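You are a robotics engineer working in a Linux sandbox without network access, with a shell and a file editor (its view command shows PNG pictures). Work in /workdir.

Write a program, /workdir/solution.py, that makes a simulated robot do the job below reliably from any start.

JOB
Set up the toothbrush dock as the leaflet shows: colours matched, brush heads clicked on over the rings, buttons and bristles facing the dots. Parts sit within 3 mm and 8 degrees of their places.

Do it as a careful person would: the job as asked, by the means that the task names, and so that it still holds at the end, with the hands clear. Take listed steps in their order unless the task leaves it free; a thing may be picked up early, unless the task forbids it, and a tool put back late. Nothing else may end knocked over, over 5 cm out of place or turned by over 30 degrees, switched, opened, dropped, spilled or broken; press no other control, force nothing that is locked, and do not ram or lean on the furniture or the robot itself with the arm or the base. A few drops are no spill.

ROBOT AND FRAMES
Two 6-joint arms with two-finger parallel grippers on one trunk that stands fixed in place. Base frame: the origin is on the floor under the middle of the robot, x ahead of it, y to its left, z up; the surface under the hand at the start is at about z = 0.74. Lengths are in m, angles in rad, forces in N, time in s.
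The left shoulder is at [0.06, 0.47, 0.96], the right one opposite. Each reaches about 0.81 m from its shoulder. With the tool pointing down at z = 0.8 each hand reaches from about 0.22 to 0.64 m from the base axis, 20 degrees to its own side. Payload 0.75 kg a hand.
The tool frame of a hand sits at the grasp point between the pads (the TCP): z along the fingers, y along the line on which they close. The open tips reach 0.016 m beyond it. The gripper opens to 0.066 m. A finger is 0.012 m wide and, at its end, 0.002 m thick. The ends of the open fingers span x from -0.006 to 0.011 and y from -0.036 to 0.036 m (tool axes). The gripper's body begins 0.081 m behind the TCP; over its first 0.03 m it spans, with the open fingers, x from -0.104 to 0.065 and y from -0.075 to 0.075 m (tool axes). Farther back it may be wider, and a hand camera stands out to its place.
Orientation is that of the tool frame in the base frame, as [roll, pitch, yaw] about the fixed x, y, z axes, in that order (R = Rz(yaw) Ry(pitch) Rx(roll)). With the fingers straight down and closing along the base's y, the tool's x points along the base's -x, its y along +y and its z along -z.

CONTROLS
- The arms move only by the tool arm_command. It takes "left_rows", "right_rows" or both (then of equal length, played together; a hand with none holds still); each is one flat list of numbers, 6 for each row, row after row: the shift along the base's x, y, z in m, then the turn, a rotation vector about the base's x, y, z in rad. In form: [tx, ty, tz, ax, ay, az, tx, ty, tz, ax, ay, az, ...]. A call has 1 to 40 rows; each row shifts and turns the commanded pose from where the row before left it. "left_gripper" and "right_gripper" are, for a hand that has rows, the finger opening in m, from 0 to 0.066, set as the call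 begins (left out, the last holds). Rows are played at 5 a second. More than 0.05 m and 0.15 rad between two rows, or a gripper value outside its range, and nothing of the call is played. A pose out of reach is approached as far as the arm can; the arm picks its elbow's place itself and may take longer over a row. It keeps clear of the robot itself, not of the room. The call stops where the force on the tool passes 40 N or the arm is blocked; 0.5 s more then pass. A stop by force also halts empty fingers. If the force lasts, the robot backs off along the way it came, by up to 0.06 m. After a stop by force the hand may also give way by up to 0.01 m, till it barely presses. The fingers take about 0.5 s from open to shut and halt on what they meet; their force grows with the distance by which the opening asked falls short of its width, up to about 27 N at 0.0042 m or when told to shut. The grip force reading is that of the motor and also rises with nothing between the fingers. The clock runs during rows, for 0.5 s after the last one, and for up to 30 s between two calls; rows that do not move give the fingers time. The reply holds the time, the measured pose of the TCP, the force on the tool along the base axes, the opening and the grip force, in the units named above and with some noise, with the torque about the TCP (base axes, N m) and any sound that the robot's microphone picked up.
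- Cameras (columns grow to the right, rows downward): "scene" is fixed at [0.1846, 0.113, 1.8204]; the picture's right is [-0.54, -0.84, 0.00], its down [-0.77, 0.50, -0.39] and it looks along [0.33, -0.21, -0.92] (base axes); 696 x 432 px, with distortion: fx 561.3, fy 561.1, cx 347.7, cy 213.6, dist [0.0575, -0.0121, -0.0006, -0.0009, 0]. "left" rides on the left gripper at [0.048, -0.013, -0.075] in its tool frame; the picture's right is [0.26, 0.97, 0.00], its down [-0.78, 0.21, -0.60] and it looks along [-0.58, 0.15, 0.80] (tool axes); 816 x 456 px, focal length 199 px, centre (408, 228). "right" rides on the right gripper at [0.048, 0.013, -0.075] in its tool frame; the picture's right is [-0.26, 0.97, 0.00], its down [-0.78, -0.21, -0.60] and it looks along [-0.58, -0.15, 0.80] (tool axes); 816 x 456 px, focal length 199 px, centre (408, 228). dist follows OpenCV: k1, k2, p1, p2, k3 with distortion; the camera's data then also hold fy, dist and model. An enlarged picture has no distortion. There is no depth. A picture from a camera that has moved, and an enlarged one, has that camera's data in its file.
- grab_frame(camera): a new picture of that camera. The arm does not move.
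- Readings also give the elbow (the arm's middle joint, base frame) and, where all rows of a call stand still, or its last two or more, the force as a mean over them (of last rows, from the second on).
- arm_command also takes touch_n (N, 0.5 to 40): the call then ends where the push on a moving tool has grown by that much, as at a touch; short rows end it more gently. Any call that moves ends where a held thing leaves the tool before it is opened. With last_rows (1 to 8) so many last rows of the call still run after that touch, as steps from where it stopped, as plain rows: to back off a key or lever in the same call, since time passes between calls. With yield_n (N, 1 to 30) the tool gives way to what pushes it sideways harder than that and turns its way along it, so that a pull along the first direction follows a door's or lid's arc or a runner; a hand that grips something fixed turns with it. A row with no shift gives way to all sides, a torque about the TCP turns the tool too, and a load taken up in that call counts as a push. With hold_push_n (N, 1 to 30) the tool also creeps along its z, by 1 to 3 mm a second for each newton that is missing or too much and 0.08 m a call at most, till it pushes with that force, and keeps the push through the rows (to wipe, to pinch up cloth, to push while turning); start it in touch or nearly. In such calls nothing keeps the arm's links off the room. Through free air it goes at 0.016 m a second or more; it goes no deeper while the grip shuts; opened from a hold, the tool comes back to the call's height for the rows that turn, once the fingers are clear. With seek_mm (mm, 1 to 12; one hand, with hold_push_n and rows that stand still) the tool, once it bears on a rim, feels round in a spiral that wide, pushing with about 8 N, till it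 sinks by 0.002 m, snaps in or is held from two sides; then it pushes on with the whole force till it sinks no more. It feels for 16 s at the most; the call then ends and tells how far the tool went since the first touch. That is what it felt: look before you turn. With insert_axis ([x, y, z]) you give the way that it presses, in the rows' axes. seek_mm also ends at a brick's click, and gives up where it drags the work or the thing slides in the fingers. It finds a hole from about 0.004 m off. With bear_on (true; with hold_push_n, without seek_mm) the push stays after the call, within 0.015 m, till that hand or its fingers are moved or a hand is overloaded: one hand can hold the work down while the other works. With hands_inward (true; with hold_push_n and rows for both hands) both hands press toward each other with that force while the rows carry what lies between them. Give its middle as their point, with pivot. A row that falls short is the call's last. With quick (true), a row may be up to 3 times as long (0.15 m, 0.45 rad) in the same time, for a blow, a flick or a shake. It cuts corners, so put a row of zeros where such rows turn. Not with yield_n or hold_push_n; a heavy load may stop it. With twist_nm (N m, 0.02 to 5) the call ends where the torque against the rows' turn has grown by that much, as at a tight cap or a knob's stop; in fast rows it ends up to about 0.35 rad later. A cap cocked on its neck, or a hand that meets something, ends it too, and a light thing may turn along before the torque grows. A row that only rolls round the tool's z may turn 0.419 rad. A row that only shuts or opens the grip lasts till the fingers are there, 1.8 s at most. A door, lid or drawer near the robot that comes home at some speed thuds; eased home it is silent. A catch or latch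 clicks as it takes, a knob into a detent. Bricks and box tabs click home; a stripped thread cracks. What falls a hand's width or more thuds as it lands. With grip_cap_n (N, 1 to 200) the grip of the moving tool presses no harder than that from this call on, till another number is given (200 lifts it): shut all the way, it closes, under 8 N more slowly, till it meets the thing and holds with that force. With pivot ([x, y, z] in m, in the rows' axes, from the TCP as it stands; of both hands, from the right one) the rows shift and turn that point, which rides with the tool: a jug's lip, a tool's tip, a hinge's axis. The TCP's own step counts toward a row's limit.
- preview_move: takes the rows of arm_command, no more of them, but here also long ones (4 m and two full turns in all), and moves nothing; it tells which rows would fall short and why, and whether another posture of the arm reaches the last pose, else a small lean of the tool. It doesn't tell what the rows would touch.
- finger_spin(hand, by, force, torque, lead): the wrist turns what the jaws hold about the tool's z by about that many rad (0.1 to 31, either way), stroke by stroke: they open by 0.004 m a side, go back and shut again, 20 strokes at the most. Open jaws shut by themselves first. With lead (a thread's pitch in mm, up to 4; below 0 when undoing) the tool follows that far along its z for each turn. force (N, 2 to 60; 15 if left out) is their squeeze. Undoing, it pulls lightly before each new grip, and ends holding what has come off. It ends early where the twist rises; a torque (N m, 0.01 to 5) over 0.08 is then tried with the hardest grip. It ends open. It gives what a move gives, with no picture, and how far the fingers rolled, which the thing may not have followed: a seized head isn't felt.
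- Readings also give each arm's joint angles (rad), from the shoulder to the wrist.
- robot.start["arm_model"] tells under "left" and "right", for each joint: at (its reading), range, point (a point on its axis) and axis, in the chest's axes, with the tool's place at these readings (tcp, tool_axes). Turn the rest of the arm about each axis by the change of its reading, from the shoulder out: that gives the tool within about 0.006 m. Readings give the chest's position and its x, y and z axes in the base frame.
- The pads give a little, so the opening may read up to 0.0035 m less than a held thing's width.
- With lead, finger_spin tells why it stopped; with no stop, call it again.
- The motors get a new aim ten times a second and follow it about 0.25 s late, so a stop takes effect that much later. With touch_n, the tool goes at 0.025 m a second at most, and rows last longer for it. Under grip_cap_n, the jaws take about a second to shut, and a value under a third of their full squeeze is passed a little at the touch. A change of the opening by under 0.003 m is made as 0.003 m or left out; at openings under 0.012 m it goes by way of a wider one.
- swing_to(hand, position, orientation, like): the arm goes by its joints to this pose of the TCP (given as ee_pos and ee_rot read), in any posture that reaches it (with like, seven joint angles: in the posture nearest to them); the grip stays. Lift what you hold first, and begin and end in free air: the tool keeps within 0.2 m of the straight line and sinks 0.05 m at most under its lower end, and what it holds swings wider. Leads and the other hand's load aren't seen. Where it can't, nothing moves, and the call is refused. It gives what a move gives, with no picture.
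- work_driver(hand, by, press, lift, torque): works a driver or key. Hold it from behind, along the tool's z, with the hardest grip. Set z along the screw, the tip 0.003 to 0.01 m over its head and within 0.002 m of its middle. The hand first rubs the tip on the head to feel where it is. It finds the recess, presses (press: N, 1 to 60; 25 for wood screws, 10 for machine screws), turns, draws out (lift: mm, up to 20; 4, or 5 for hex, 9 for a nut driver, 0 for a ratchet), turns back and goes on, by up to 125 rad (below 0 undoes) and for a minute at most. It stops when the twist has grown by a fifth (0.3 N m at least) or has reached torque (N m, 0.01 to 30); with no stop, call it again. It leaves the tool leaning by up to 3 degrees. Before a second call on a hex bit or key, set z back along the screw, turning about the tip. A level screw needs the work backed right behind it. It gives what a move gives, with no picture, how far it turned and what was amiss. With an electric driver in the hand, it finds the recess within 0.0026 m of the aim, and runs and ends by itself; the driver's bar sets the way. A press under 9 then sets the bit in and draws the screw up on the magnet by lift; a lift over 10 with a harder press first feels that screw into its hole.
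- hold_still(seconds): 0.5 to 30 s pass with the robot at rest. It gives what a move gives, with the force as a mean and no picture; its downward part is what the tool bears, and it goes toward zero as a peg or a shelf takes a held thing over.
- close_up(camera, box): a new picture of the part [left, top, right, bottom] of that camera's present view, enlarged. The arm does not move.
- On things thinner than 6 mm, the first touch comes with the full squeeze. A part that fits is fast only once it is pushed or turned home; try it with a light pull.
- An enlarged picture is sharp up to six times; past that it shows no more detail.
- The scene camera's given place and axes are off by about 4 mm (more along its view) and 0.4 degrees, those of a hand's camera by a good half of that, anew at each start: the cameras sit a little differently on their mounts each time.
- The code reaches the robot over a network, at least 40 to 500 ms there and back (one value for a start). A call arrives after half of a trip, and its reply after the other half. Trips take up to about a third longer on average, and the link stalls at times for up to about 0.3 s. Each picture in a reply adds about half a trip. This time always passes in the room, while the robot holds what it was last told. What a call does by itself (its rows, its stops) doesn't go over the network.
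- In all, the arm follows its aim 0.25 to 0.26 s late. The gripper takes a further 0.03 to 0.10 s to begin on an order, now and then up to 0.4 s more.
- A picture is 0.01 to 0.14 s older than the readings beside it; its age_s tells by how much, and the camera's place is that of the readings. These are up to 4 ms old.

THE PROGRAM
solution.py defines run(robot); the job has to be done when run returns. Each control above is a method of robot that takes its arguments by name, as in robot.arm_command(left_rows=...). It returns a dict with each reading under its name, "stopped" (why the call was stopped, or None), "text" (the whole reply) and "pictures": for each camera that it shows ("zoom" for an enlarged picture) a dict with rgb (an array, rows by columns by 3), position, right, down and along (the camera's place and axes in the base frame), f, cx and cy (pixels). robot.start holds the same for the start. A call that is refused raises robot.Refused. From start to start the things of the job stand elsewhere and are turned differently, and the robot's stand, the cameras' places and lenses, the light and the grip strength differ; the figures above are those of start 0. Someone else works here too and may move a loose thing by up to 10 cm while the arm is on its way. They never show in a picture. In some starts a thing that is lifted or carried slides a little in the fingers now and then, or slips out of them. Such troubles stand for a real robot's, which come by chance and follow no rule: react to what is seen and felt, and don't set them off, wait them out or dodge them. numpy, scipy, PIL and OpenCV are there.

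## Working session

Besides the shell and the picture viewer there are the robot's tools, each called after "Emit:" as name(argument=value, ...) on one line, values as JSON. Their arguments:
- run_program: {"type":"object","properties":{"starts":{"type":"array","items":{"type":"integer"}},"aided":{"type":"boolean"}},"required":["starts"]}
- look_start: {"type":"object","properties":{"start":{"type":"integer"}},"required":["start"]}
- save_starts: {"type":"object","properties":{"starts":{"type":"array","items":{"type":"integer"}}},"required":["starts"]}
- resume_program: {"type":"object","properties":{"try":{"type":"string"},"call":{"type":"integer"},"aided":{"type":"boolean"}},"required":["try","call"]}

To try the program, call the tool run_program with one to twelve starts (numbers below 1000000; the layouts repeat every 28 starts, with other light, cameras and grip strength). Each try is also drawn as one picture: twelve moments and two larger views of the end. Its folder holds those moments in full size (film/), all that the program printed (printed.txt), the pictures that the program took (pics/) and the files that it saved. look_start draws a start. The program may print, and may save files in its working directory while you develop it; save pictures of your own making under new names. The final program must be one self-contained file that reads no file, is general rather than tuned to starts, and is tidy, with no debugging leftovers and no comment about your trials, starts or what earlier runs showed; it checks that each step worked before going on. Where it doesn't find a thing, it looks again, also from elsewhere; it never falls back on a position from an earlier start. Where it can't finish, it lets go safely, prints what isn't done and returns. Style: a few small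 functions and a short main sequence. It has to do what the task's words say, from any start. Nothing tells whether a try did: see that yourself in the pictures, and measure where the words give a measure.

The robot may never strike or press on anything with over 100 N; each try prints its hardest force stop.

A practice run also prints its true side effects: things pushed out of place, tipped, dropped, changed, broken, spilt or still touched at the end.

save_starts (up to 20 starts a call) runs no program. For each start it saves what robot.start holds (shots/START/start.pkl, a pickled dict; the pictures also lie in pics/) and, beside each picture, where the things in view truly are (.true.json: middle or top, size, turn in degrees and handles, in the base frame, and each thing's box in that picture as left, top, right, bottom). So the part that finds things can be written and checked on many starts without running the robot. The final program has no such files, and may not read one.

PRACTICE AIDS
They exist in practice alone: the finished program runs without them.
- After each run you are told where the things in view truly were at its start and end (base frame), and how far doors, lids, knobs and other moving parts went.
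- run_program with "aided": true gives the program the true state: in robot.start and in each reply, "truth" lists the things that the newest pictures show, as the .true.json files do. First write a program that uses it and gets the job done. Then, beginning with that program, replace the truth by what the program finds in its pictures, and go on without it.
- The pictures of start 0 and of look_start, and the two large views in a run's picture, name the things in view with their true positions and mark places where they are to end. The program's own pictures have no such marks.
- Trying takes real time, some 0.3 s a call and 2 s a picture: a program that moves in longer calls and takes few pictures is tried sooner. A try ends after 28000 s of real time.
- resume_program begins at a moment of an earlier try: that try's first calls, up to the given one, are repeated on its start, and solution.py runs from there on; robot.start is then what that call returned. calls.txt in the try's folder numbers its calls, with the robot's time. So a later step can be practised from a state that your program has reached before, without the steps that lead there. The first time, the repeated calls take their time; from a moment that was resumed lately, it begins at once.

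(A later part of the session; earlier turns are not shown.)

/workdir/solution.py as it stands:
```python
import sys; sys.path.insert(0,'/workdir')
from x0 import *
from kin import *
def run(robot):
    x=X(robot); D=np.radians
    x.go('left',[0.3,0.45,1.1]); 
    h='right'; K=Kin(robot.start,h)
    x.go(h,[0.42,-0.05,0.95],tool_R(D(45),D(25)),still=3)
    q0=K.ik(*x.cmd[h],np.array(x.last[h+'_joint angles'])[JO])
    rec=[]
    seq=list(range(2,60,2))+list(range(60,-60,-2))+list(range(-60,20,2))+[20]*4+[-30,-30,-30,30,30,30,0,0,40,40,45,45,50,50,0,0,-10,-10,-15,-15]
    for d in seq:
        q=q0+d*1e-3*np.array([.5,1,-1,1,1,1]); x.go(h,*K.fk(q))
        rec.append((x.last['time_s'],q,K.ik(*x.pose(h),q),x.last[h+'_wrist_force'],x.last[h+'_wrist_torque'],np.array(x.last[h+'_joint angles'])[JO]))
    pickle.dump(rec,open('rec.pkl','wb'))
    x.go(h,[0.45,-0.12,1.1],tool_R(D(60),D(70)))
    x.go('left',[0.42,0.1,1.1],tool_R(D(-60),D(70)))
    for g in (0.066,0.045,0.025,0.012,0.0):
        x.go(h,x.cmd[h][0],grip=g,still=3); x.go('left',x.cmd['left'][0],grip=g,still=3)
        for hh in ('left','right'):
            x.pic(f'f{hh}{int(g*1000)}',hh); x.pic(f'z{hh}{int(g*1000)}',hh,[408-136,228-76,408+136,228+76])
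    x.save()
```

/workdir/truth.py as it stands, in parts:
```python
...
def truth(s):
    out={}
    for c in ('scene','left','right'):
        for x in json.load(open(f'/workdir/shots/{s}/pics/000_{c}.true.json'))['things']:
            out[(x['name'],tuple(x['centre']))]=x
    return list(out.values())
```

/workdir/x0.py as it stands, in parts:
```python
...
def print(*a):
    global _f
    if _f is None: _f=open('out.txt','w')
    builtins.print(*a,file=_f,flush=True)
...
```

```bash
cd /workdir && cat src/a_geom.py src/b_shape.py src/d_view.py
```

```text
import cv2
import numpy as np
from scipy.ndimage import gaussian_filter1d
from scipy.spatial.transform import Rotation

MM = 1e-3
DEG = np.pi / 180
UP = np.array([0.0, 0.0, 1.0])
TABLE = 0.74


# ---------------------------------------------------------------- poses

def pose(p=(0, 0, 0), turn=(0, 0, 0)):
    """4x4 pose from a position and a rotation vector or matrix."""
    T = np.eye(4)
    turn = np.asarray(turn, float)
    T[:3, :3] = turn if turn.ndim == 2 else cv2.Rodrigues(turn)[0]
    T[:3, 3] = p
    return T


def inv(T):
    return pose(-T[:3, :3].T @ T[:3, 3], T[:3, :3].T)


def apply(T, P):
    return np.asarray(P, float) @ T[:3, :3].T + T[:3, 3]


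def rotvec(R):
    return Rotation.from_matrix(R[:3, :3]).as_rotvec()


def gap(A, B):
    """Shift and turn (base axes) that lead from pose A to pose B."""
    return np.r_[B[:3, 3] - A[:3, 3], rotvec(B[:3, :3] @ A[:3, :3].T)]


def moved(T, step):
    return pose(T[:3, 3] + step[:3], pose(turn=step[3:])[:3, :3] @ T[:3, :3])


def shifted(T, shift):
    return pose(shift) @ T


def upright(p, yaw=0.0):
    return pose(p, UP * yaw)


def yaw_of(T):
    return np.arctan2(T[1, 0] - T[0, 1], T[0, 0] + T[1, 1])


def tilt_of(T):
    return np.arccos(np.clip(T[2, 2], -1, 1))


def wrap(a):
    return (a + np.pi) % (2 * np.pi) - np.pi


def unit(v):
    return v / np.maximum(np.linalg.norm(v, axis=-1, keepdims=True), 1e-12)


def norm(v):
    return np.linalg.norm(v, axis=-1)


# ---------------------------------------------------------------- shapes

def section(level, at, angle):
    """Points of a rounded rectangle (z, half x, half y, corner radius; mm) with these outward normals."""
    z, a, b, r = level if len(level) == 4 else (level[0],) + (level[1],) * 3
    c, s = np.cos(angle), np.sin(angle)
    return np.c_[at[0] + (a - r) * np.sign(c) + r * c, at[1] + (b - r) * np.sign(s) + r * s, z + 0 * c] * MM


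class Shape:
    """A part as its picture edges and as the convex solids that hide things. Sizes are given in mm.

    Each edge has a kind: what lies on its inner side (a colour, 'light', 'dark' or 'any')."""
    FACETS = np.arange(16) * np.pi / 8 + 1e-6
    AROUND = np.arange(360) * DEG + 1e-6

    def __init__(self):
        self.curves, self.walls, self.solids, self.corners = [], [], [], []

    def line(self, kind, a, b, out, step=2.0):
        a, b = np.array(a) * MM, np.array(b) * MM
        n = max(2, int(norm(b - a) / MM / step))
        P = a + (b - a) * ((np.arange(n) + 0.5) / n)[:, None]
        self.curves.append((kind, P, np.tile(unit(b - a), (n, 1)), np.tile(out, (n, 1)), None))

    def rim(self, kind, level, at=(0, 0), half=None, frame=None, step=2.0):
        """A closed edge; half = 1 keeps the half that faces the camera, -1 the other."""
        ring = section(level, at, np.r_[self.AROUND, 1e-6])
        way = np.r_[0, np.cumsum(norm(np.diff(ring, axis=0)))]
        n = max(20, int(way[-1] / MM / step))
        s = (np.arange(n) + 0.5) / n * way[-1]
        P = np.array([np.interp(s, way, ring[:, i]) for i in range(3)]).T
        angle = np.interp(s, way, np.arange(361) * DEG)
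        out = np.c_[np.cos(angle), np.sin(angle), 0 * angle]
        along = np.cross(UP, out)
        if frame is not None:
            P, along, out = apply(frame, P), along @ frame[:3, :3].T, out @ frame[:3, :3].T
        self.curves.append((kind, P, along, out, half))

    def body(self, kind, levels, at=(0, 0), step=2.0):
        """A stack of frusta; their outlines count as edges unless kind is None."""
        for low, high in zip(levels, levels[1:]):
            A, B = section(low, at, self.FACETS), section(high, at, self.FACETS)
            N = self.wall_normals(A, B, self.FACETS)
            self.solids.append((np.r_[N, [UP, -UP]], np.r_[(N * A).sum(1), B[0, 2], -A[0, 2]]))
            self.corners.append(np.r_[A, B])
            if kind:
                A, B = section(low, at, self.AROUND), section(high, at, self.AROUND)
                self.walls.append((kind, A, B, self.wall_normals(A, B, self.AROUND), step))

    @staticmethod
    def wall_normals(A, B, angle):
        return unit(np.cross(np.c_[-np.sin(angle), np.cos(angle), 0 * angle], B - A))

    def edges(self, eye):
        """Kinds, points, tangents and outward directions of the edges seen from eye (own frame)."""
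        found = []
        for kind, P, along, out, half in self.curves:
            keep = np.ones(len(P), bool) if half is None else half * (unit(eye - P) * out).sum(1) > 0.02
            found.append((kind, P[keep], along[keep], out[keep]))
        for kind, A, B, N, step in self.walls:
            facing = ((eye - A) * N).sum(1) > 0
            for i in np.flatnonzero(facing != np.roll(facing, 1)):
                n = max(2, int(norm(B[i] - A[i]) / MM / step))
                P = A[i] + (B[i] - A[i]) * ((np.arange(n) + 0.5) / n)[:, None]
                found.append((kind, P, np.tile(unit(B[i] - A[i]), (n, 1)), np.tile(N[i], (n, 1))))
        kinds = np.concatenate([np.full(len(f[1]), f[0], "U8") for f in found])
        P, along, out = (np.concatenate([f[i] for f in found]) for i in (1, 2, 3))
        keep = ~self.hides(eye, P, -0.35 * MM)
        return kinds[keep], P[keep], along[keep], out[keep]

    def hides(self, eye, P, margin):
        """Which points lie behind the solids, grown by margin, as seen from eye (own frame)."""
        hidden = np.zeros(len(P), bool)
        for N, d in self.solids:
            rate = (P - eye) @ N.T
            t = (d + margin - N @ eye) / np.where(np.abs(rate) < 1e-12, 1e-12, rate)
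            enter = np.where(rate < 0, t, 0).max(1)
            hidden |= enter < np.minimum(np.where(rate >= 0, t, 1).min(1), 1)
        return hidden


# ---------------------------------------------------------------- pictures

def tint(rgb):
    """Colour without its brightness: red against green, and blue against both."""
    r, g, b = np.moveaxis(np.log(np.asarray(rgb, np.float32) + 12), -1, 0)
    return np.stack([(r - g) * 0.707, (b - (r + g) / 2) * 0.816], -1)


def sample(image, uv):
    """Values of an image at an array (rows x columns x 2) of pixel places."""
    uv = uv.astype(np.float32)
    return cv2.remap(image, uv[..., 0], uv[..., 1], cv2.INTER_LINEAR, borderMode=cv2.BORDER_REPLICATE)


class View:
    """A picture with the pose of its camera and the shapes that may stand in the way."""

    def __init__(self, picture, T, white=(1, 1, 1), blockers=()):
        self.rgb = picture["rgb"].astype(np.float32) / np.float32(white)
        self.f = np.array([picture["f"], picture.get("fy", picture["f"])])
        self.centre = np.array([picture["cx"], picture["cy"]]) - 0.5
        if "dist" in picture:
            K = np.array([[self.f[0], 0, self.centre[0]], [0, self.f[1], self.centre[1]], [0, 0, 1]])
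            self.rgb = cv2.undistort(self.rgb, K, np.array(picture["dist"], float))
        self.size = np.array(self.rgb.shape[1::-1])
        self.T, self.blockers = T, list(blockers)
        self.soft = cv2.GaussianBlur(self.rgb, (0, 0), 0.8)
        self.tint, self.planes = tint(self.soft), {}

    @property
    def eye(self):
        return self.T[:3, 3]

    def project(self, P):
        q = apply(inv(self.T), P)
        return q[..., :2] / np.maximum(q[..., 2:], 1e-3) * self.f + self.centre

    def ray(self, uv):
        q = (np.asarray(uv, float) - self.centre) / self.f
        return unit(np.concatenate([q, np.ones(q.shape[:-1] + (1,))], -1)) @ self.T[:3, :3].T

    def at_height(self, uv, z):
        d = self.ray(uv)
        return self.eye + d * ((z - self.eye[2]) / np.minimum(d[..., 2:], -1e-3))

    def shows(self, P, border=3, skip=None):
        uv = self.project(P)
        seen = ((uv > border) & (uv < self.size - 1 - border)).all(-1)
        for shape, T in self.blockers:
            if shape is not skip:
                seen &= ~shape.hides(apply(inv(T), self.eye), apply(inv(T), P), 0.8 * MM)
        return seen

    def plane(self, kind):
        """An image that is high where the picture looks like this kind."""
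        if kind not in self.planes:
            if kind in ("light", "dark", "any"):
                value = np.log(self.soft.mean(2) + 12) * (-1.5 if kind == "dark" else 1.5)
            else:
                hue = unit(TINTS[kind])
                along, across = self.tint @ hue, np.abs(self.tint @ [-hue[1], hue[0]])
                value = np.clip((along - 1.6 * across) / norm(TINTS[kind]), 0, 0.9)
            self.planes[kind] = value.astype(np.float32)
        return self.planes[kind]

    def outline(self, shape, T):
        """The edges of a shape at pose T that this picture should show, with pixels and normals."""
        kinds, P, along, out = shape.edges(apply(inv(T), self.eye))
        W = apply(T, P)
        uv = self.project(W)
        tangent = unit(self.project(apply(T, P + 0.1 * MM * along)) - uv)
        normal = tangent @ np.array([[0, 1], [-1, 0]])
        normal *= np.sign((normal * (self.project(apply(T, P + 0.1 * MM * out)) - uv)).sum(1))[:, None]
        keep = self.shows(W, skip=shape)
        return kinds[keep], P[keep], uv[keep], normal[keep]

    def contrast(self, kinds, uv, normal, width):
        """How well each place (edges x trials x 2) looks like its edge."""
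        score = np.zeros(uv.shape[:2], np.float32)
        for kind in set(kinds):
            rows = kinds == kind
            off = normal[rows, None] * width
            step = sample(self.plane(kind), uv[rows] - off) - sample(self.plane(kind), uv[rows] + off)
            score[rows] = np.abs(step) if kind == "any" else step
        return score

    def seek_edges(self, kinds, uv, normal, reach):
        """For each edge point, how far along its normal the picture has that edge, and whether it does."""
        s = np.arange(-reach - 4, reach + 4.1, 0.5)
        places = uv[:, None] + normal[:, None] * s[:, None]
        score = self.contrast(kinds, places, normal, 1.5)
        rows = np.arange(len(uv))
        best = (np.minimum(score, 0.5 + 0.1 * score) * np.exp(-0.5 * (s / reach) ** 2) * (np.abs(s) <= reach)).argmax(1)
        best = np.clip(best, 8, len(s) - 9)
        side = normal[:, None, ::-1] * [1, -1]
        profile = sum(sample(self.rgb, places + k * side) for k in (-1, 0, 1))
        colour = unit(profile[rows, best + 5] - profile[rows, best - 5])
        slope = gaussian_filter1d((profile * colour[:, None]).sum(2), 1.8, axis=1, order=1)
        near = best[:, None] + np.arange(-5, 6)
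        peak = near[rows, slope[rows[:, None], near].argmax(1)]
        a, b, c = (slope[rows, peak + k] for k in (-1, 0, 1))
        sub = np.clip(0.5 * (a - c) / np.minimum(a - 2 * b + c, -1e-6), -1, 1)
        return s[peak] + 0.5 * sub, (score[rows, best] > 0.09) & (np.abs(peak - best) < 5)


def best_shift(view, shape, T, reach):
    """The pose T, moved across the view by up to reach pixels to where its outline matches best."""
    kinds, P, uv, normal = view.outline(shape, T)
    if len(P) < 8:
        return T, 0.0
    every = slice(None, None, 1 + len(P) // 160)
    step = max(1.5, reach / 24)
    grid = np.stack(np.meshgrid(*[np.arange(-reach, reach + 0.1, step)] * 2), -1).reshape(-1, 2)
    score = view.contrast(kinds[every], uv[every, None] + grid, normal[every], max(2.0, step))
    weight = np.array([1.0 if k in TINTS else 0.4 for k in kinds[every]])
    score = weight @ np.clip(score, -0.1, 0.5) / weight.sum() * (1 - 0.15 * (norm(grid) / reach) ** 2)
    middle = view.project(apply(T, P.mean(0)))
    turn = np.cross(view.ray(middle), view.ray(middle + grid[score.argmax()]))
    return pose(view.eye, turn) @ pose(-view.eye) @ T, score.max()


def fit(views, shape, T, spread, reach=(6, 4, 3, 2, 2), prior=None):
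    """Refine the pose T of a shape on its edges in some views.

    spread is how far (m, rad; base axes) it may differ from prior. Returns the pose and the share of edges found."""
    prior = T if prior is None else prior
    stiff = 1 / np.asarray(spread, float)
    share = 0.0
    for r in reach:
        rows, misses, total = [], [], 0
        for view in views:
            kinds, P, uv, normal = view.outline(shape, T)
            total += len(P)
            if len(P) < 4:
                continue
            miss, ok = view.seek_edges(kinds, uv, normal, r)
            slopes = [((view.project(apply(moved(T, d), P)) - uv) * normal).sum(1) for d in np.eye(6) * 1e-5]
            rows.append(np.array(slopes).T[ok] / 1e-5)
            misses.append(miss[ok])
        if sum(map(len, misses)) < 8:
            return T, 0.0
        J, miss = np.concatenate(rows), np.concatenate(misses)
        step = np.zeros(6)
        for scale in np.geomspace(r, max(0.4, r / 5), 6):
            w = 0.5 / (1 + ((miss - J @ step) / scale) ** 2) ** 2
            step = np.linalg.solve((J.T * w) @ J + np.diag(stiff ** 2), (J.T * w) @ miss + stiff ** 2 * gap(T, prior))
        T = moved(T, step)
        share = (np.abs(miss - J @ step) < 1.0).sum() / total
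    return T, share
```

```bash
cd /workdir && cat dev.py kin.py x0.py t_dock.py mont.py truth.py
```

```text
import sys,glob,pickle,json,os
def load_src(g,names=None):
    for f in sorted(glob.glob('/workdir/src/*.py')):
        if names is None or os.path.basename(f)[0] in names: exec(compile(open(f).read(),f,'exec'),g)
def draw(view,items,scale=1,reach=None):
    import cv2,numpy as np
    im=cv2.resize(np.clip(view.rgb,0,255).astype(np.uint8)[:,:,::-1],None,fx=scale,fy=scale,interpolation=cv2.INTER_CUBIC)
    for sh,T in items:
        k,P,uv,n=view.outline(sh,T)
        if len(P)==0: continue
        m,ok=view.seek_edges(k,uv,n,reach or 2)
        for u,mm,o in zip(uv,m,ok):
            col=(0,255,0) if o and abs(mm)<1 else (0,0,255)
            cv2.circle(im,tuple(((u+.5)*scale*16-8).astype(int)),12,col,-1,cv2.LINE_AA,4)
    return im
def cam_pose(p):
    import numpy as np
    R=np.array([p['right'],p['down'],p['along']]).T
    u,_,vt=np.linalg.svd(R); T=np.eye(4);T[:3,:3]=u@vt;T[:3,3]=p['position'];return T
import numpy as np
from scipy.spatial.transform import Rotation as Rot
JO=[0,1,3,4,5,6]
def rotv(v):
    a=np.linalg.norm(v)
    if a<1e-12: return np.eye(3)
    k=np.asarray(v)/a; K=np.array([[0,-k[2],k[1]],[k[2],0,-k[0]],[-k[1],k[0],0]])
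    return np.eye(3)+np.sin(a)*K+(1-np.cos(a))*K@K
def logR(R): return Rot.from_matrix(R).as_rotvec()
class Kin:
    def __init__(s,start,h):
        m=start['arm_model'][h]
        C=np.array(start['chest axes']).T; c=np.array(start['chest position'])
        s.at=np.array(m['at'])[JO]; s.rng=np.array(m['range'])[JO]
        s.pt=np.array(m['point'])[JO]@C.T+c; s.ax=np.array(m['axis'])[JO]@C.T
        s.ax/=np.linalg.norm(s.ax,axis=1)[:,None]
        s.tcp=C@m['tcp']+c; s.R=Rot.from_matrix(C@np.array(m['tool_axes']).T).as_matrix()
    def fk(s,q,jac=False):
        R=np.eye(3);t=np.zeros(3);P=[];A=[]
        for i in range(6):
            P.append(R@s.pt[i]+t);A.append(R@s.ax[i])
            Q=rotv(s.ax[i]*(q[i]-s.at[i])); t=t+R@(s.pt[i]-Q@s.pt[i]); R=R@Q
        p=R@s.tcp+t
        if not jac: return p,R@s.R
        P=np.array(P);A=np.array(A)
        return p,R@s.R,np.r_[np.cross(A,p-P).T,A.T],P
    def ik(s,p,R,q):
        q=np.array(q,float)
        for _ in range(50):
            a,B,J,_=s.fk(q,True); e=np.r_[p-a,logR(R@B.T)]
            if np.abs(e).max()<1e-7: break
            d=np.linalg.solve(J.T@J+1e-6*np.eye(6),J.T@e); q+=d*min(1,0.3/np.abs(d).max())
        return q
import numpy as np, cv2, pickle, time
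from scipy.spatial.transform import Rotation as Rot
np.set_printoptions(precision=4,suppress=True,linewidth=150)
def tool_R(az,tilt,roll=0):
    return (Rot.from_euler('z',az)*Rot.from_euler('y',-tilt)*Rot.from_matrix(np.diag([-1.,1,-1]))*Rot.from_euler('z',roll)).as_matrix()
import builtins
_f=None
def print(*a):
    global _f
    if _f is None: _f=open('out.txt','w')
    builtins.print(*a,file=_f,flush=True)
class X:
    def __init__(s,robot):
        s.r=robot; s.last=robot.start; s.log=[]
        s.cmd={h:s.pose(h) for h in ('left','right')}
    def pose(s,h):
        return np.array(s.last[h+'_ee_pos']),Rot.from_euler('xyz',s.last[h+'_ee_rot']).as_matrix()
    def go(s,h,p,R=None,grip=None,step=0.03,turn=0.12,still=0,**kw):
        p0,R0=s.cmd[h]; R=R0 if R is None else R; p=np.array(p,float)
        rv=Rot.from_matrix(R@R0.T).as_rotvec()
        n=int(max(1,np.ceil(np.linalg.norm(p-p0)/step),np.ceil(np.linalg.norm(rv)/turn)))
        rows=list(np.r_[p-p0,rv]/n)*n+[0.]*6*still
        a={h+'_rows':[float(x) for x in rows]}
        if grip is not None: a[h+'_gripper']=grip
        t=time.time()
        s.last=s.r.arm_command(**a,**kw); s.cmd[h]=(p,R)
        q,Q=s.pose(h)
        print(h,'to',p,'err mm',(q-p)*1e3,'deg',np.degrees(Rot.from_matrix(Q@R.T).as_rotvec()),'F',s.last[h+'_wrist_force'],s.last['stopped'],'real %.1f'%(time.time()-t),list(s.last.get('pictures',{})))
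        s.log.append(('go',h,p,R,s.last))
        return s.last
    def pic(s,name,cam,box=None):
        t=time.time()
        r=s.r.grab_frame(camera=cam) if box is None else s.r.close_up(camera=cam,box=[int(b) for b in box])
        p=r['pictures'][cam if box is None else 'zoom']
        cv2.imwrite(name+'.png',p['rgb'][:,:,::-1]); s.log.append(('pic',name,cam,p,{k:v for k,v in s.last.items() if k!='pictures'},r.get('truth')))
        return p
    def zoom_at(s,name,cam,P,k):
        p=s.pic(name+'_w',cam)
        d=np.array(P)-p['position']; u=p['f']*d@p['right']/(d@p['along'])+p['cx']; v=p['f']*d@p['down']/(d@p['along'])+p['cy']
        H,W=p['rgb'].shape[:2]
        u=np.clip(u,W/2/k,W-W/2/k); v=np.clip(v,H/2/k,H-H/2/k)
        return s.pic(name,cam,[u-W/2/k,v-H/2/k,u+W/2/k,v+H/2/k])
    def save(s): pickle.dump(s.log,open('log.pkl','wb'))
from dev import *
from bundle import bundle
load_src(globals(),'abd')
from mont import mont
np.set_printoptions(precision=2,suppress=True,linewidth=170)
TINTS={k:np.array(v) for k,v in dict(teal=(-.5,.27),pink=(.27,-.06),blue=(-.17,.48),yellow=(.12,-.85),green=(-.2,-.18),orange=(.36,-.62)).items()}
par=dict(L=148,W=44,pr=20,pz=15.5,pz0=2,dz=18,dx=-86,dy=-25,dr=6,sx=-86,sy=7,sz=42,a=14,b=12,r=9,oa=17.2,ob=15.2,orr=12,tx=-126,ty=7,tz=36,tr=10.8,tor=13.7,bx=110,by=3,bz=26,br=26,bor=29)
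def make(p):
    s=Shape()
    s.rim('light',(p['pz'],p['L'],p['W'],p['pr']),half=-1,step=5)
    s.rim('light',(p['pz0'],p['L'],p['W'],p['pr']),half=1,step=5)
    s.body(None,[(0,148,44,20),(15,148,44,20)])
    for i,c in enumerate(('teal','pink','blue','yellow')):
        s.rim(c,(p['dz'],p['dr']),(p['dx']+44*i,p['dy']))
        at=(p['sx']+44*i,p['sy'])
        s.rim('dark',(p['sz'],p['a'],p['b'],p['r']),at,step=3)
        s.rim('light',(p['sz'],p['oa'],p['ob'],p['orr']),at,step=3)
        s.body(None,[(18,17.2,15.2,12),(41.8,17.2,15.2,12)],at)
    for k in 'tb':
        at=(p[k+'x'],p[k+'y'])
        s.rim('dark',(p[k+'z'],p[k+'r']),at,step=3); s.rim('light',(p[k+'z'],p[k+'or']),at,step=3)
    return s
sh=make(par); obs=[]; ims=[]
for st in (5,27,13):
    log=pickle.load(open(f'runs/007_start{st}/log.pkl','rb'))
    for l in log:
        if l[0]!='pic' or l[2]=='scene': continue
        t=[t for t in l[5] if 'dock' in t['name']]
        if not t: continue
        t=t[0]; T0=upright([*t['centre'][:2],TABLE],t['yaw']*DEG)
        v=View(l[3],cam_pose(l[3]))
        best=None
        for roll in (-4,0,4):
            T1=pose(v.eye,unit(T0[:3,3]-v.eye)*roll*DEG)@pose(-v.eye)@T0
            T,sc=best_shift(v,sh,T1,30); T,share=fit([v],sh,T,(.02,)*3+(.1,)*3,reach=(8,6,4,3,2))
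            if best is None or share>best[1]: best=(T,share)
        T,share=best
        if share>.3: obs.append([v,T,st,l,T0])
        if len(ims)<8: ims.append(draw(v,[(sh,T)]))
print(len(obs))
mont(ims,'v/a.png',2)
free=[k for k in par if k not in ('sz',)]
par=bundle(globals(),make,par,free,obs,5)
pickle.dump([(o[2],o[3][2],o[3][4],o[0].T,o[1],o[4],fit([o[0]],make(par),o[1],(.02,)*3+(.1,)*3,reach=(2,))[1]) for o in obs],open('dockobs.pkl','wb'))
import sys,cv2,numpy as np
def mont(files,out,cols=3,scale=1.0,labels=None):
    ims=[cv2.imread(f) if isinstance(f,str) else f for f in files]
    ims=[cv2.resize(i,None,fx=scale,fy=scale,interpolation=cv2.INTER_AREA if scale<1 else cv2.INTER_CUBIC) for i in ims]
    h=max(i.shape[0] for i in ims);w=max(i.shape[1] for i in ims)
    rows=(len(ims)+cols-1)//cols
    M=np.zeros((rows*h,cols*w,3),np.uint8)
    for k,i in enumerate(ims):
        r,c=divmod(k,cols);M[r*h:r*h+i.shape[0],c*w:c*w+i.shape[1]]=i
        l=labels[k] if labels else (files[k][-28:] if isinstance(files[k],str) else str(k))
        cv2.putText(M,l,(c*w+4,r*h+14),0,0.45,(0,255,255),1)
    cv2.imwrite(out,M)
if __name__=='__main__':
    mont(sys.argv[4:],sys.argv[1],int(sys.argv[2]),float(sys.argv[3]))
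import json,pickle
def truth(s):
    out={}
    for c in ('scene','left','right'):
        for x in json.load(open(f'/workdir/shots/{s}/pics/000_{c}.true.json'))['things']:
            out[(x['name'],tuple(x['centre']))]=x
    return list(out.values())
```

View /workdir/start0/pics/000_scene.png

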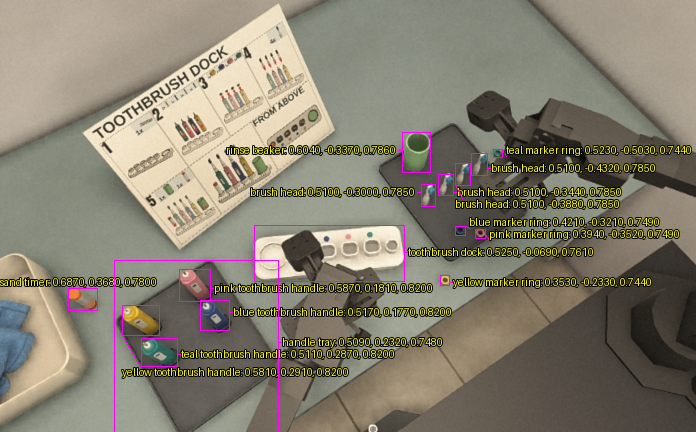

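```bash
cd /workdir && cat bundle.py t_f2.py t_err2.py; ls runs/006_start20 runs/006_start27 runs/005_start10 runs/008_start27; python3 -c "
from truth import truth
for t in truth(0): print({k:v for k,v in t.items()})
"
```

```text
import numpy as np
def bundle(G,make,par,free,obs,iters=4,spread=(.02,)*3+(.2,)*3,verbose=True):
    """obs: list of [view,T]"""
    fit,apply,moved=G['fit'],G['apply'],G['moved']
    for it in range(iters):
        sh=make(par); shs=[make({**par,k:par[k]+1e-3}) for k in free]
        H=np.eye(len(free))*1e-2; g=np.zeros(len(free)); res=[]
        for o in obs:
            v=o[0]; o[1],share=fit([v],sh,o[1],spread,reach=(4,3,2) if it else (8,6,4,3,2)); T=o[1]
            k,P,uv,n=v.outline(sh,T)
            if share<0.2: continue
            m,ok=v.seek_edges(k,uv,n,3 if it>0 else 5)
            A=np.array([((v.project(apply(moved(T,d),P))-uv)*n).sum(1)/1e-5 for d in np.eye(6)*1e-5]).T
            B=[]
            for s2 in shs:
                k2,P2,uv2,_=v.outline(s2,T)
                if len(P2)!=len(P):
                    j=np.linalg.norm(P[:,None]-P2[None],axis=2).argmin(1); uv2=uv2[j]
                b=((uv2-uv)*n).sum(1)/1e-3; b[np.abs(b)>50]=0; B.append(b)
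            B=np.array(B).T; w=ok/(1+(m/(0.7 if it>1 else 2))**2)**2
            AA=(A.T*w)@A+np.diag(1/np.array(spread)**2); AB=(A.T*w)@B
            H+=(B.T*w)@B-AB.T@np.linalg.solve(AA,AB); g+=(B.T*w)@m-AB.T@np.linalg.solve(AA,(A.T*w)@m)
            res.append(np.median(np.abs(m[ok])))
        d=np.linalg.solve(H,g)
        for k,x in zip(free,d): par[k]+=x
        if verbose: print(it,len(res),'med res %.3f'%np.mean(res),'step %.3f'%np.abs(d).max())
    sd=np.sqrt(np.diag(np.linalg.inv(H)))*.4
    print(' '.join(f'{k}={par[k]:.2f}({s:.2f})' for k,s in zip(free,sd)))
    return par
from dev import *
from bundle import bundle
load_src(globals(),'abd')
from mont import mont
np.set_printoptions(precision=1,suppress=True,linewidth=170)
TINTS={}
def tv(p,r,h):
    Tt=pose(r[h+'_ee_pos'],Rotation.from_euler('xyz',r[h+'_ee_rot']).as_matrix())
    return View(p,inv(Tt)@cam_pose(p))
par=dict(tz=15.5,a0=-1.5,ay0=0,a1=-13,ay1=1,b0=8.5,c0=9,cy0=1.5,c1=20,cy1=14,d1=21,dy1=1)
def maker(w,h):
  def make(p):
    s=Shape()
    for sg in (-1,1):
        y=lambda d:sg*(w*500+d)
        near=(sg==1)==(h=='right')
        if not near or w>0.04:
            s.line('dark',(p['a0'],y(p['ay0']),p['tz']),(p['a1'],y(p['ay1']),-45),(-1,0,0))
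            s.line('dark',(p['a0'],y(p['ay0']),p['tz']),(p['b0'],y(p['ay0']),p['tz']),(0,0,1),step=1)
        elif w<0.015:
            s.line('dark',(p['b0'],y(p['ay0']),p['tz']),(p['d1'],y(p['dy1']),-35),(0,-sg,0))
        s.line('dark',(p['c0'],y(p['cy0']),p['tz']),(p['c1'],y(p['cy1']),-30),(1,sg,0))
    return s
  return make
obs=[];M=[]
for st in range(28):
    d=pickle.load(open(f'shots/{st}/start.pkl','rb'))
    for h in ('left','right'):
        v=tv(d['pictures'][h],d,h); obs.append([v,np.eye(4),h]); M.append(v.T[:3,3]*1e3)
print(np.array(M)[::2].mean(0),np.array(M)[::2].std(0),np.array(M)[1::2].mean(0),np.array(M)[1::2].std(0))
log=pickle.load(open('runs/008_start27/log.pkl','rb'))
P={l[1]:l for l in log if l[0]=='pic'}
# joint problem: groups of views share one mount
groups=[[(o[0],0.066,o[2])] for o in obs]
for h in ('left','right'):
    groups.append([(tv(P[f'{k}{h}{g}'][3],P[f'{k}{h}{g}'][4],h),P[f'{k}{h}{g}'][4][h+'_grip_width'],h) for g in (66,45,25,12) for k in 'fz'])
Ts=[np.eye(4) for g in groups]; free=list(par); sp=np.array([.0015]*3+[.004]*3)
for it,reach in enumerate((14,10,8,6,4,3,3,2,2)):
    H=np.eye(len(free))*1e-2; G=np.zeros(len(free)); keep=[]; res=[]
    for g,T in zip(groups,Ts):
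        A=[];B=[];m=[];w=[]
        for v,wd,h in g:
            mk=maker(wd,h); k,Q,uv,n=v.outline(mk(par),T)
            r=reach*(2 if v.f[0]>300 else 1)
            mm,ok=v.seek_edges(k,uv,n,r); m.append(mm); w.append(ok/(1+(mm/max(.7,r/3))**2)**2)
            A.append(np.array([((v.project(apply(moved(T,d),Q))-uv)*n).sum(1)/1e-5 for d in np.eye(6)*1e-5]).T)
            bb=[]
            for kk in free:
                u2=v.outline(mk({**par,kk:par[kk]+1e-4}),T)[2]; bb.append(((u2-uv)*n).sum(1)/1e-4 if len(u2)==len(uv) else 0*mm)
            B.append(np.array(bb).T)
        A,B,m,w=map(np.concatenate,(A,B,m,w))
        AA=(A.T*w)@A+np.diag(1/sp**2); AB=(A.T*w)@B; ga=(A.T*w)@m+gap(T,np.eye(4))/sp**2
        H+=(B.T*w)@B-AB.T@np.linalg.solve(AA,AB); G+=(B.T*w)@m-AB.T@np.linalg.solve(AA,ga); keep.append((AA,AB,ga)); res.append(np.median(np.abs(m)))
    d=np.linalg.solve(H,G)
    for k,x in zip(free,d): par[k]+=x
    Ts=[moved(T,np.linalg.solve(AA,ga-AB@d)) for T,(AA,AB,ga) in zip(Ts,keep)]
    print(it,np.median(res),res[-2:],np.abs(d).max())
print({k:round(float(v),2) for k,v in par.items()})
E=np.array([gap(np.eye(4),T) for T in Ts])*1e3; print(E.mean(0),E.std(0)); print(E[-4:])
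mont([draw(v,[(maker(w,h)(par),Ts[-1])]) for v,w,h in groups[-1][0:8:1]],'v/a.png',2)
from dev import *
load_src(globals(),'a')
from kin import *
from scipy.optimize import least_squares
np.set_printoptions(precision=1,suppress=True,linewidth=190)
obs=pickle.load(open('dockobs.pkl','rb'))
def grav(K,q):
    p,R,J,P=K.fk(q,True); A=J[3:].T
    pts=[(1,(P[1]+P[2])/2,0.8),(2,(P[2]+P[4])/2,0.7),(4,P[4]+R[:,2]*0.09-R[:,0]*0.01,0.65)]
    t=np.zeros(6)
    for j in range(6):
        for k,c,m in pts:
            if k>=j or (k==4) or (k==2 and j<=2): t[j]+=A[j]@np.cross(c-P[j],[0,0,-9.81*m])
    return t
for st in (5,27,13):
  s0=pickle.load(open(f'shots/{st}/start.pkl','rb'))
  log=pickle.load(open(f'runs/007_start{st}/log.pkl','rb'))
  cmd={l[4]['time_s']:l for l in log if l[0]=='go'}
  for h in ('right','left'):
    K=Kin(s0,h); rows=[]
    M=inv(pose(s0[h+'_ee_pos'],Rot.from_euler('xyz',s0[h+'_ee_rot']).as_matrix()))@cam_pose(s0['pictures'][h])
    prev=None
    for s,hh,r,Tc,T,T0,share in obs:
        if s!=st or hh!=h: continue
        Tt=Tc@inv(M); q=np.array(r[h+'_joint angles'])[JO]
        qm=K.ik(Tt[:3,3],Tt[:3,:3],q); c=cmd[r['time_s']]; qc=K.ik(c[2],c[3],q)
        dirn=np.sign(qm-prev) if prev is not None else np.zeros(6); prev=qm
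        if share>.45: rows.append((qm,inv(T)@Tc,T0,grav(K,qm),dirn))
    def res(x,use):
        out=[]
        for q,Tdc,T0,g,d in rows:
            dq=x[:6]+use[0]*x[15:21]*g+use[1]*x[21:27]*d
            p,R=K.fk(q+dq); 
            pred=pose(p,R)@pose(x[6:9],x[9:12])
            meas=moved(T0,np.r_[x[12:14],0,0,0,x[14]])@Tdc@inv(M)
            if use[2]: meas=moved(meas,np.r_[x[27:30],0,0,0]); 
            out.append(gap(pred,meas)*[1e3,1e3,1e3,300,300,300])
        return np.r_[np.ravel(out),x[:6]/.04,x[6:9]/.002,x[9:12]/.004,x[12:14]/.0004,x[14]/.005,x[15:21]/.01,x[21:27]/.01,x[27:30]/.004]
    for use in ((0,0,0),(1,0,0),(1,1,0),(1,1,1)):
        f=least_squares(res,np.zeros(30),args=(use,),loss='soft_l1',x_scale=.01); x=f.x*1e3
        r=f.fun[:6*len(rows)].reshape(-1,6).std(0)*[1,1,1,57.3/300,57.3/300,57.3/300]
        print(st,h,use,' '.join('%.2f'%v for v in r),'off',x[:6],'mnt',x[6:12],'sag',x[15:21],'bl',x[21:27],x[27:])
runs/005_start10:
a.png
a2.png
b.png
b2.png
c.png
c2.png
c3.png
calls.txt
film
film.png
log.pkl
pics
printed.txt
solution.py

runs/006_start20:
calls.txt
film
film.png
log.pkl
pics
printed.txt
s0.png
s1.png
s2.png
s3.png
s4.png
s5.png
s6.png
s7.png
s8.png
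solution.py

runs/006_start27:
calls.txt
film
film.png
log.pkl
pics
printed.txt
s0.png
s1.png
s2.png
s3.png
s4.png
s5.png
s6.png
s7.png
s8.png
solution.py

runs/008_start27:
calls.txt
film
film.png
fleft0.png
fleft12.png
fleft25.png
fleft45.png
fleft66.png
fright0.png
fright12.png
fright25.png
fright45.png
fright66.png
log.pkl
out.txt
pics
printed.txt
rec.pkl
solution.py
zleft0.png
zleft12.png
zleft25.png
zleft45.png
zleft66.png
zright0.png
zright12.png
zright25.png
zright45.png
zright66.png
{'name': 'toothbrush dock', 'centre': [0.525, -0.069, 0.761], 'size': [0.296, 0.088, 0.042], 'yaw': 63.0, 'tilt': 0, 'foot_top_z': [0.74, 0.782], 'box': [492, 137, 612, 170]}
{'name': 'teal toothbrush handle', 'centre': [0.511, 0.287, 0.82], 'size': [0.026, 0.022, 0.149], 'yaw': -87.0, 'tilt': 0, 'foot_top_z': [0.745, 0.894]}
{'name': 'teal marker ring', 'centre': [0.523, -0.503, 0.744], 'size': [0.018, 0.017, 0.008], 'yaw': -129.0, 'tilt': 0, 'foot_top_z': [0.74, 0.748], 'box': [350, 204, 358, 212]}
{'name': 'pink toothbrush handle', 'centre': [0.587, 0.181, 0.82], 'size': [0.026, 0.022, 0.149], 'yaw': -87.0, 'tilt': 0, 'foot_top_z': [0.745, 0.894]}
{'name': 'pink marker ring', 'centre': [0.394, -0.352, 0.749], 'size': [0.018, 0.017, 0.008], 'yaw': 96.0, 'tilt': 0, 'foot_top_z': [0.745, 0.753], 'box': [402, 131, 412, 143]}
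{'name': 'blue toothbrush handle', 'centre': [0.517, 0.177, 0.82], 'size': [0.026, 0.022, 0.149], 'yaw': -87.0, 'tilt': 0, 'foot_top_z': [0.745, 0.894]}
{'name': 'blue marker ring', 'centre': [0.421, -0.321, 0.749], 'size': [0.018, 0.017, 0.008], 'yaw': -9.0, 'tilt': 0, 'foot_top_z': [0.745, 0.753], 'box': [422, 144, 432, 155]}
{'name': 'yellow toothbrush handle', 'centre': [0.581, 0.291, 0.82], 'size': [0.026, 0.022, 0.149], 'yaw': -87.0, 'tilt': 0, 'foot_top_z': [0.745, 0.894]}
{'name': 'yellow marker ring', 'centre': [0.353, -0.233, 0.744], 'size': [0.018, 0.017, 0.008], 'yaw': -122.0, 'tilt': 0, 'foot_top_z': [0.74, 0.748], 'box': [471, 87, 484, 101]}
{'name': 'rinse beaker', 'centre': [0.604, -0.337, 0.786], 'size': [0.05, 0.05, 0.082], 'yaw': 3.0, 'tilt': 0, 'foot_top_z': [0.745, 0.827], 'box': [418, 221, 443, 262]}
{'name': 'sand timer', 'centre': [0.687, 0.368, 0.78], 'size': [0.02, 0.02, 0.08], 'yaw': 67.0, 'tilt': 0, 'foot_top_z': [0.74, 0.82]}
{'name': 'brush head', 'centre': [0.51, -0.3, 0.785], 'size': [0.014, 0.018, 0.08], 'yaw': -90.0, 'tilt': 0, 'foot_top_z': [0.745, 0.825], 'box': [440, 189, 448, 215]}
{'name': 'brush head', 'centre': [0.51, -0.344, 0.785], 'size': [0.014, 0.018, 0.08], 'yaw': -90.0, 'tilt': 0, 'foot_top_z': [0.745, 0.825], 'box': [417, 192, 425, 217]}
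{'name': 'brush head', 'centre': [0.51, -0.388, 0.785], 'size': [0.014, 0.018, 0.08], 'yaw': -90.0, 'tilt': 0, 'foot_top_z': [0.745, 0.825], 'box': [393, 195, 405, 220]}
{'name': 'brush head', 'centre': [0.51, -0.432, 0.785], 'size': [0.014, 0.018, 0.08], 'yaw': -90.0, 'tilt': 0, 'foot_top_z': [0.745, 0.825], 'box': [370, 198, 385, 222]}
{'name': 'handle tray', 'centre': [0.509, 0.232, 0.748], 'size': [0.21, 0.26, 0.017], 'yaw': -87.0, 'tilt': 0, 'foot_top_z': [0.74, 0.757], 'box': [698, 49, 816, 161]}
```

```bash
cd /workdir && python3 mont.py v/a.png 3 0.8 runs/006_start20/s{0,1,2,3,4,5,6,7,8}.png && python3 mont.py v/b.png 2 1 runs/008_start27/{f,z}right{66,25,12}.png; cat runs/006_start20/solution.py | tail -40
```

```text
import sys; sys.path.insert(0,'/workdir')
from x0 import *
def run(robot):
    x=X(robot); D=np.radians
    T={t['name']:t for t in robot.start['truth']}
    x.go('left',[0.3,0.45,1.1]); x.go('right',[0.3,-0.5,1.1])
    for i,(n,dz,k) in enumerate([('teal toothbrush handle',0.05,6),('teal toothbrush handle',0,3),('teal toothbrush handle',-0.05,6),('blue toothbrush handle',0.05,6),('sand timer',0,5),('toothbrush dock',0,3),('rinse beaker',0,6),('blue marker ring',0,6),('brush head',0,6)]):
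        if n in T: x.zoom_at(f's{i}','scene',np.array(T[n]['centre'])+[0,0,dz],k)
    x.save()
```

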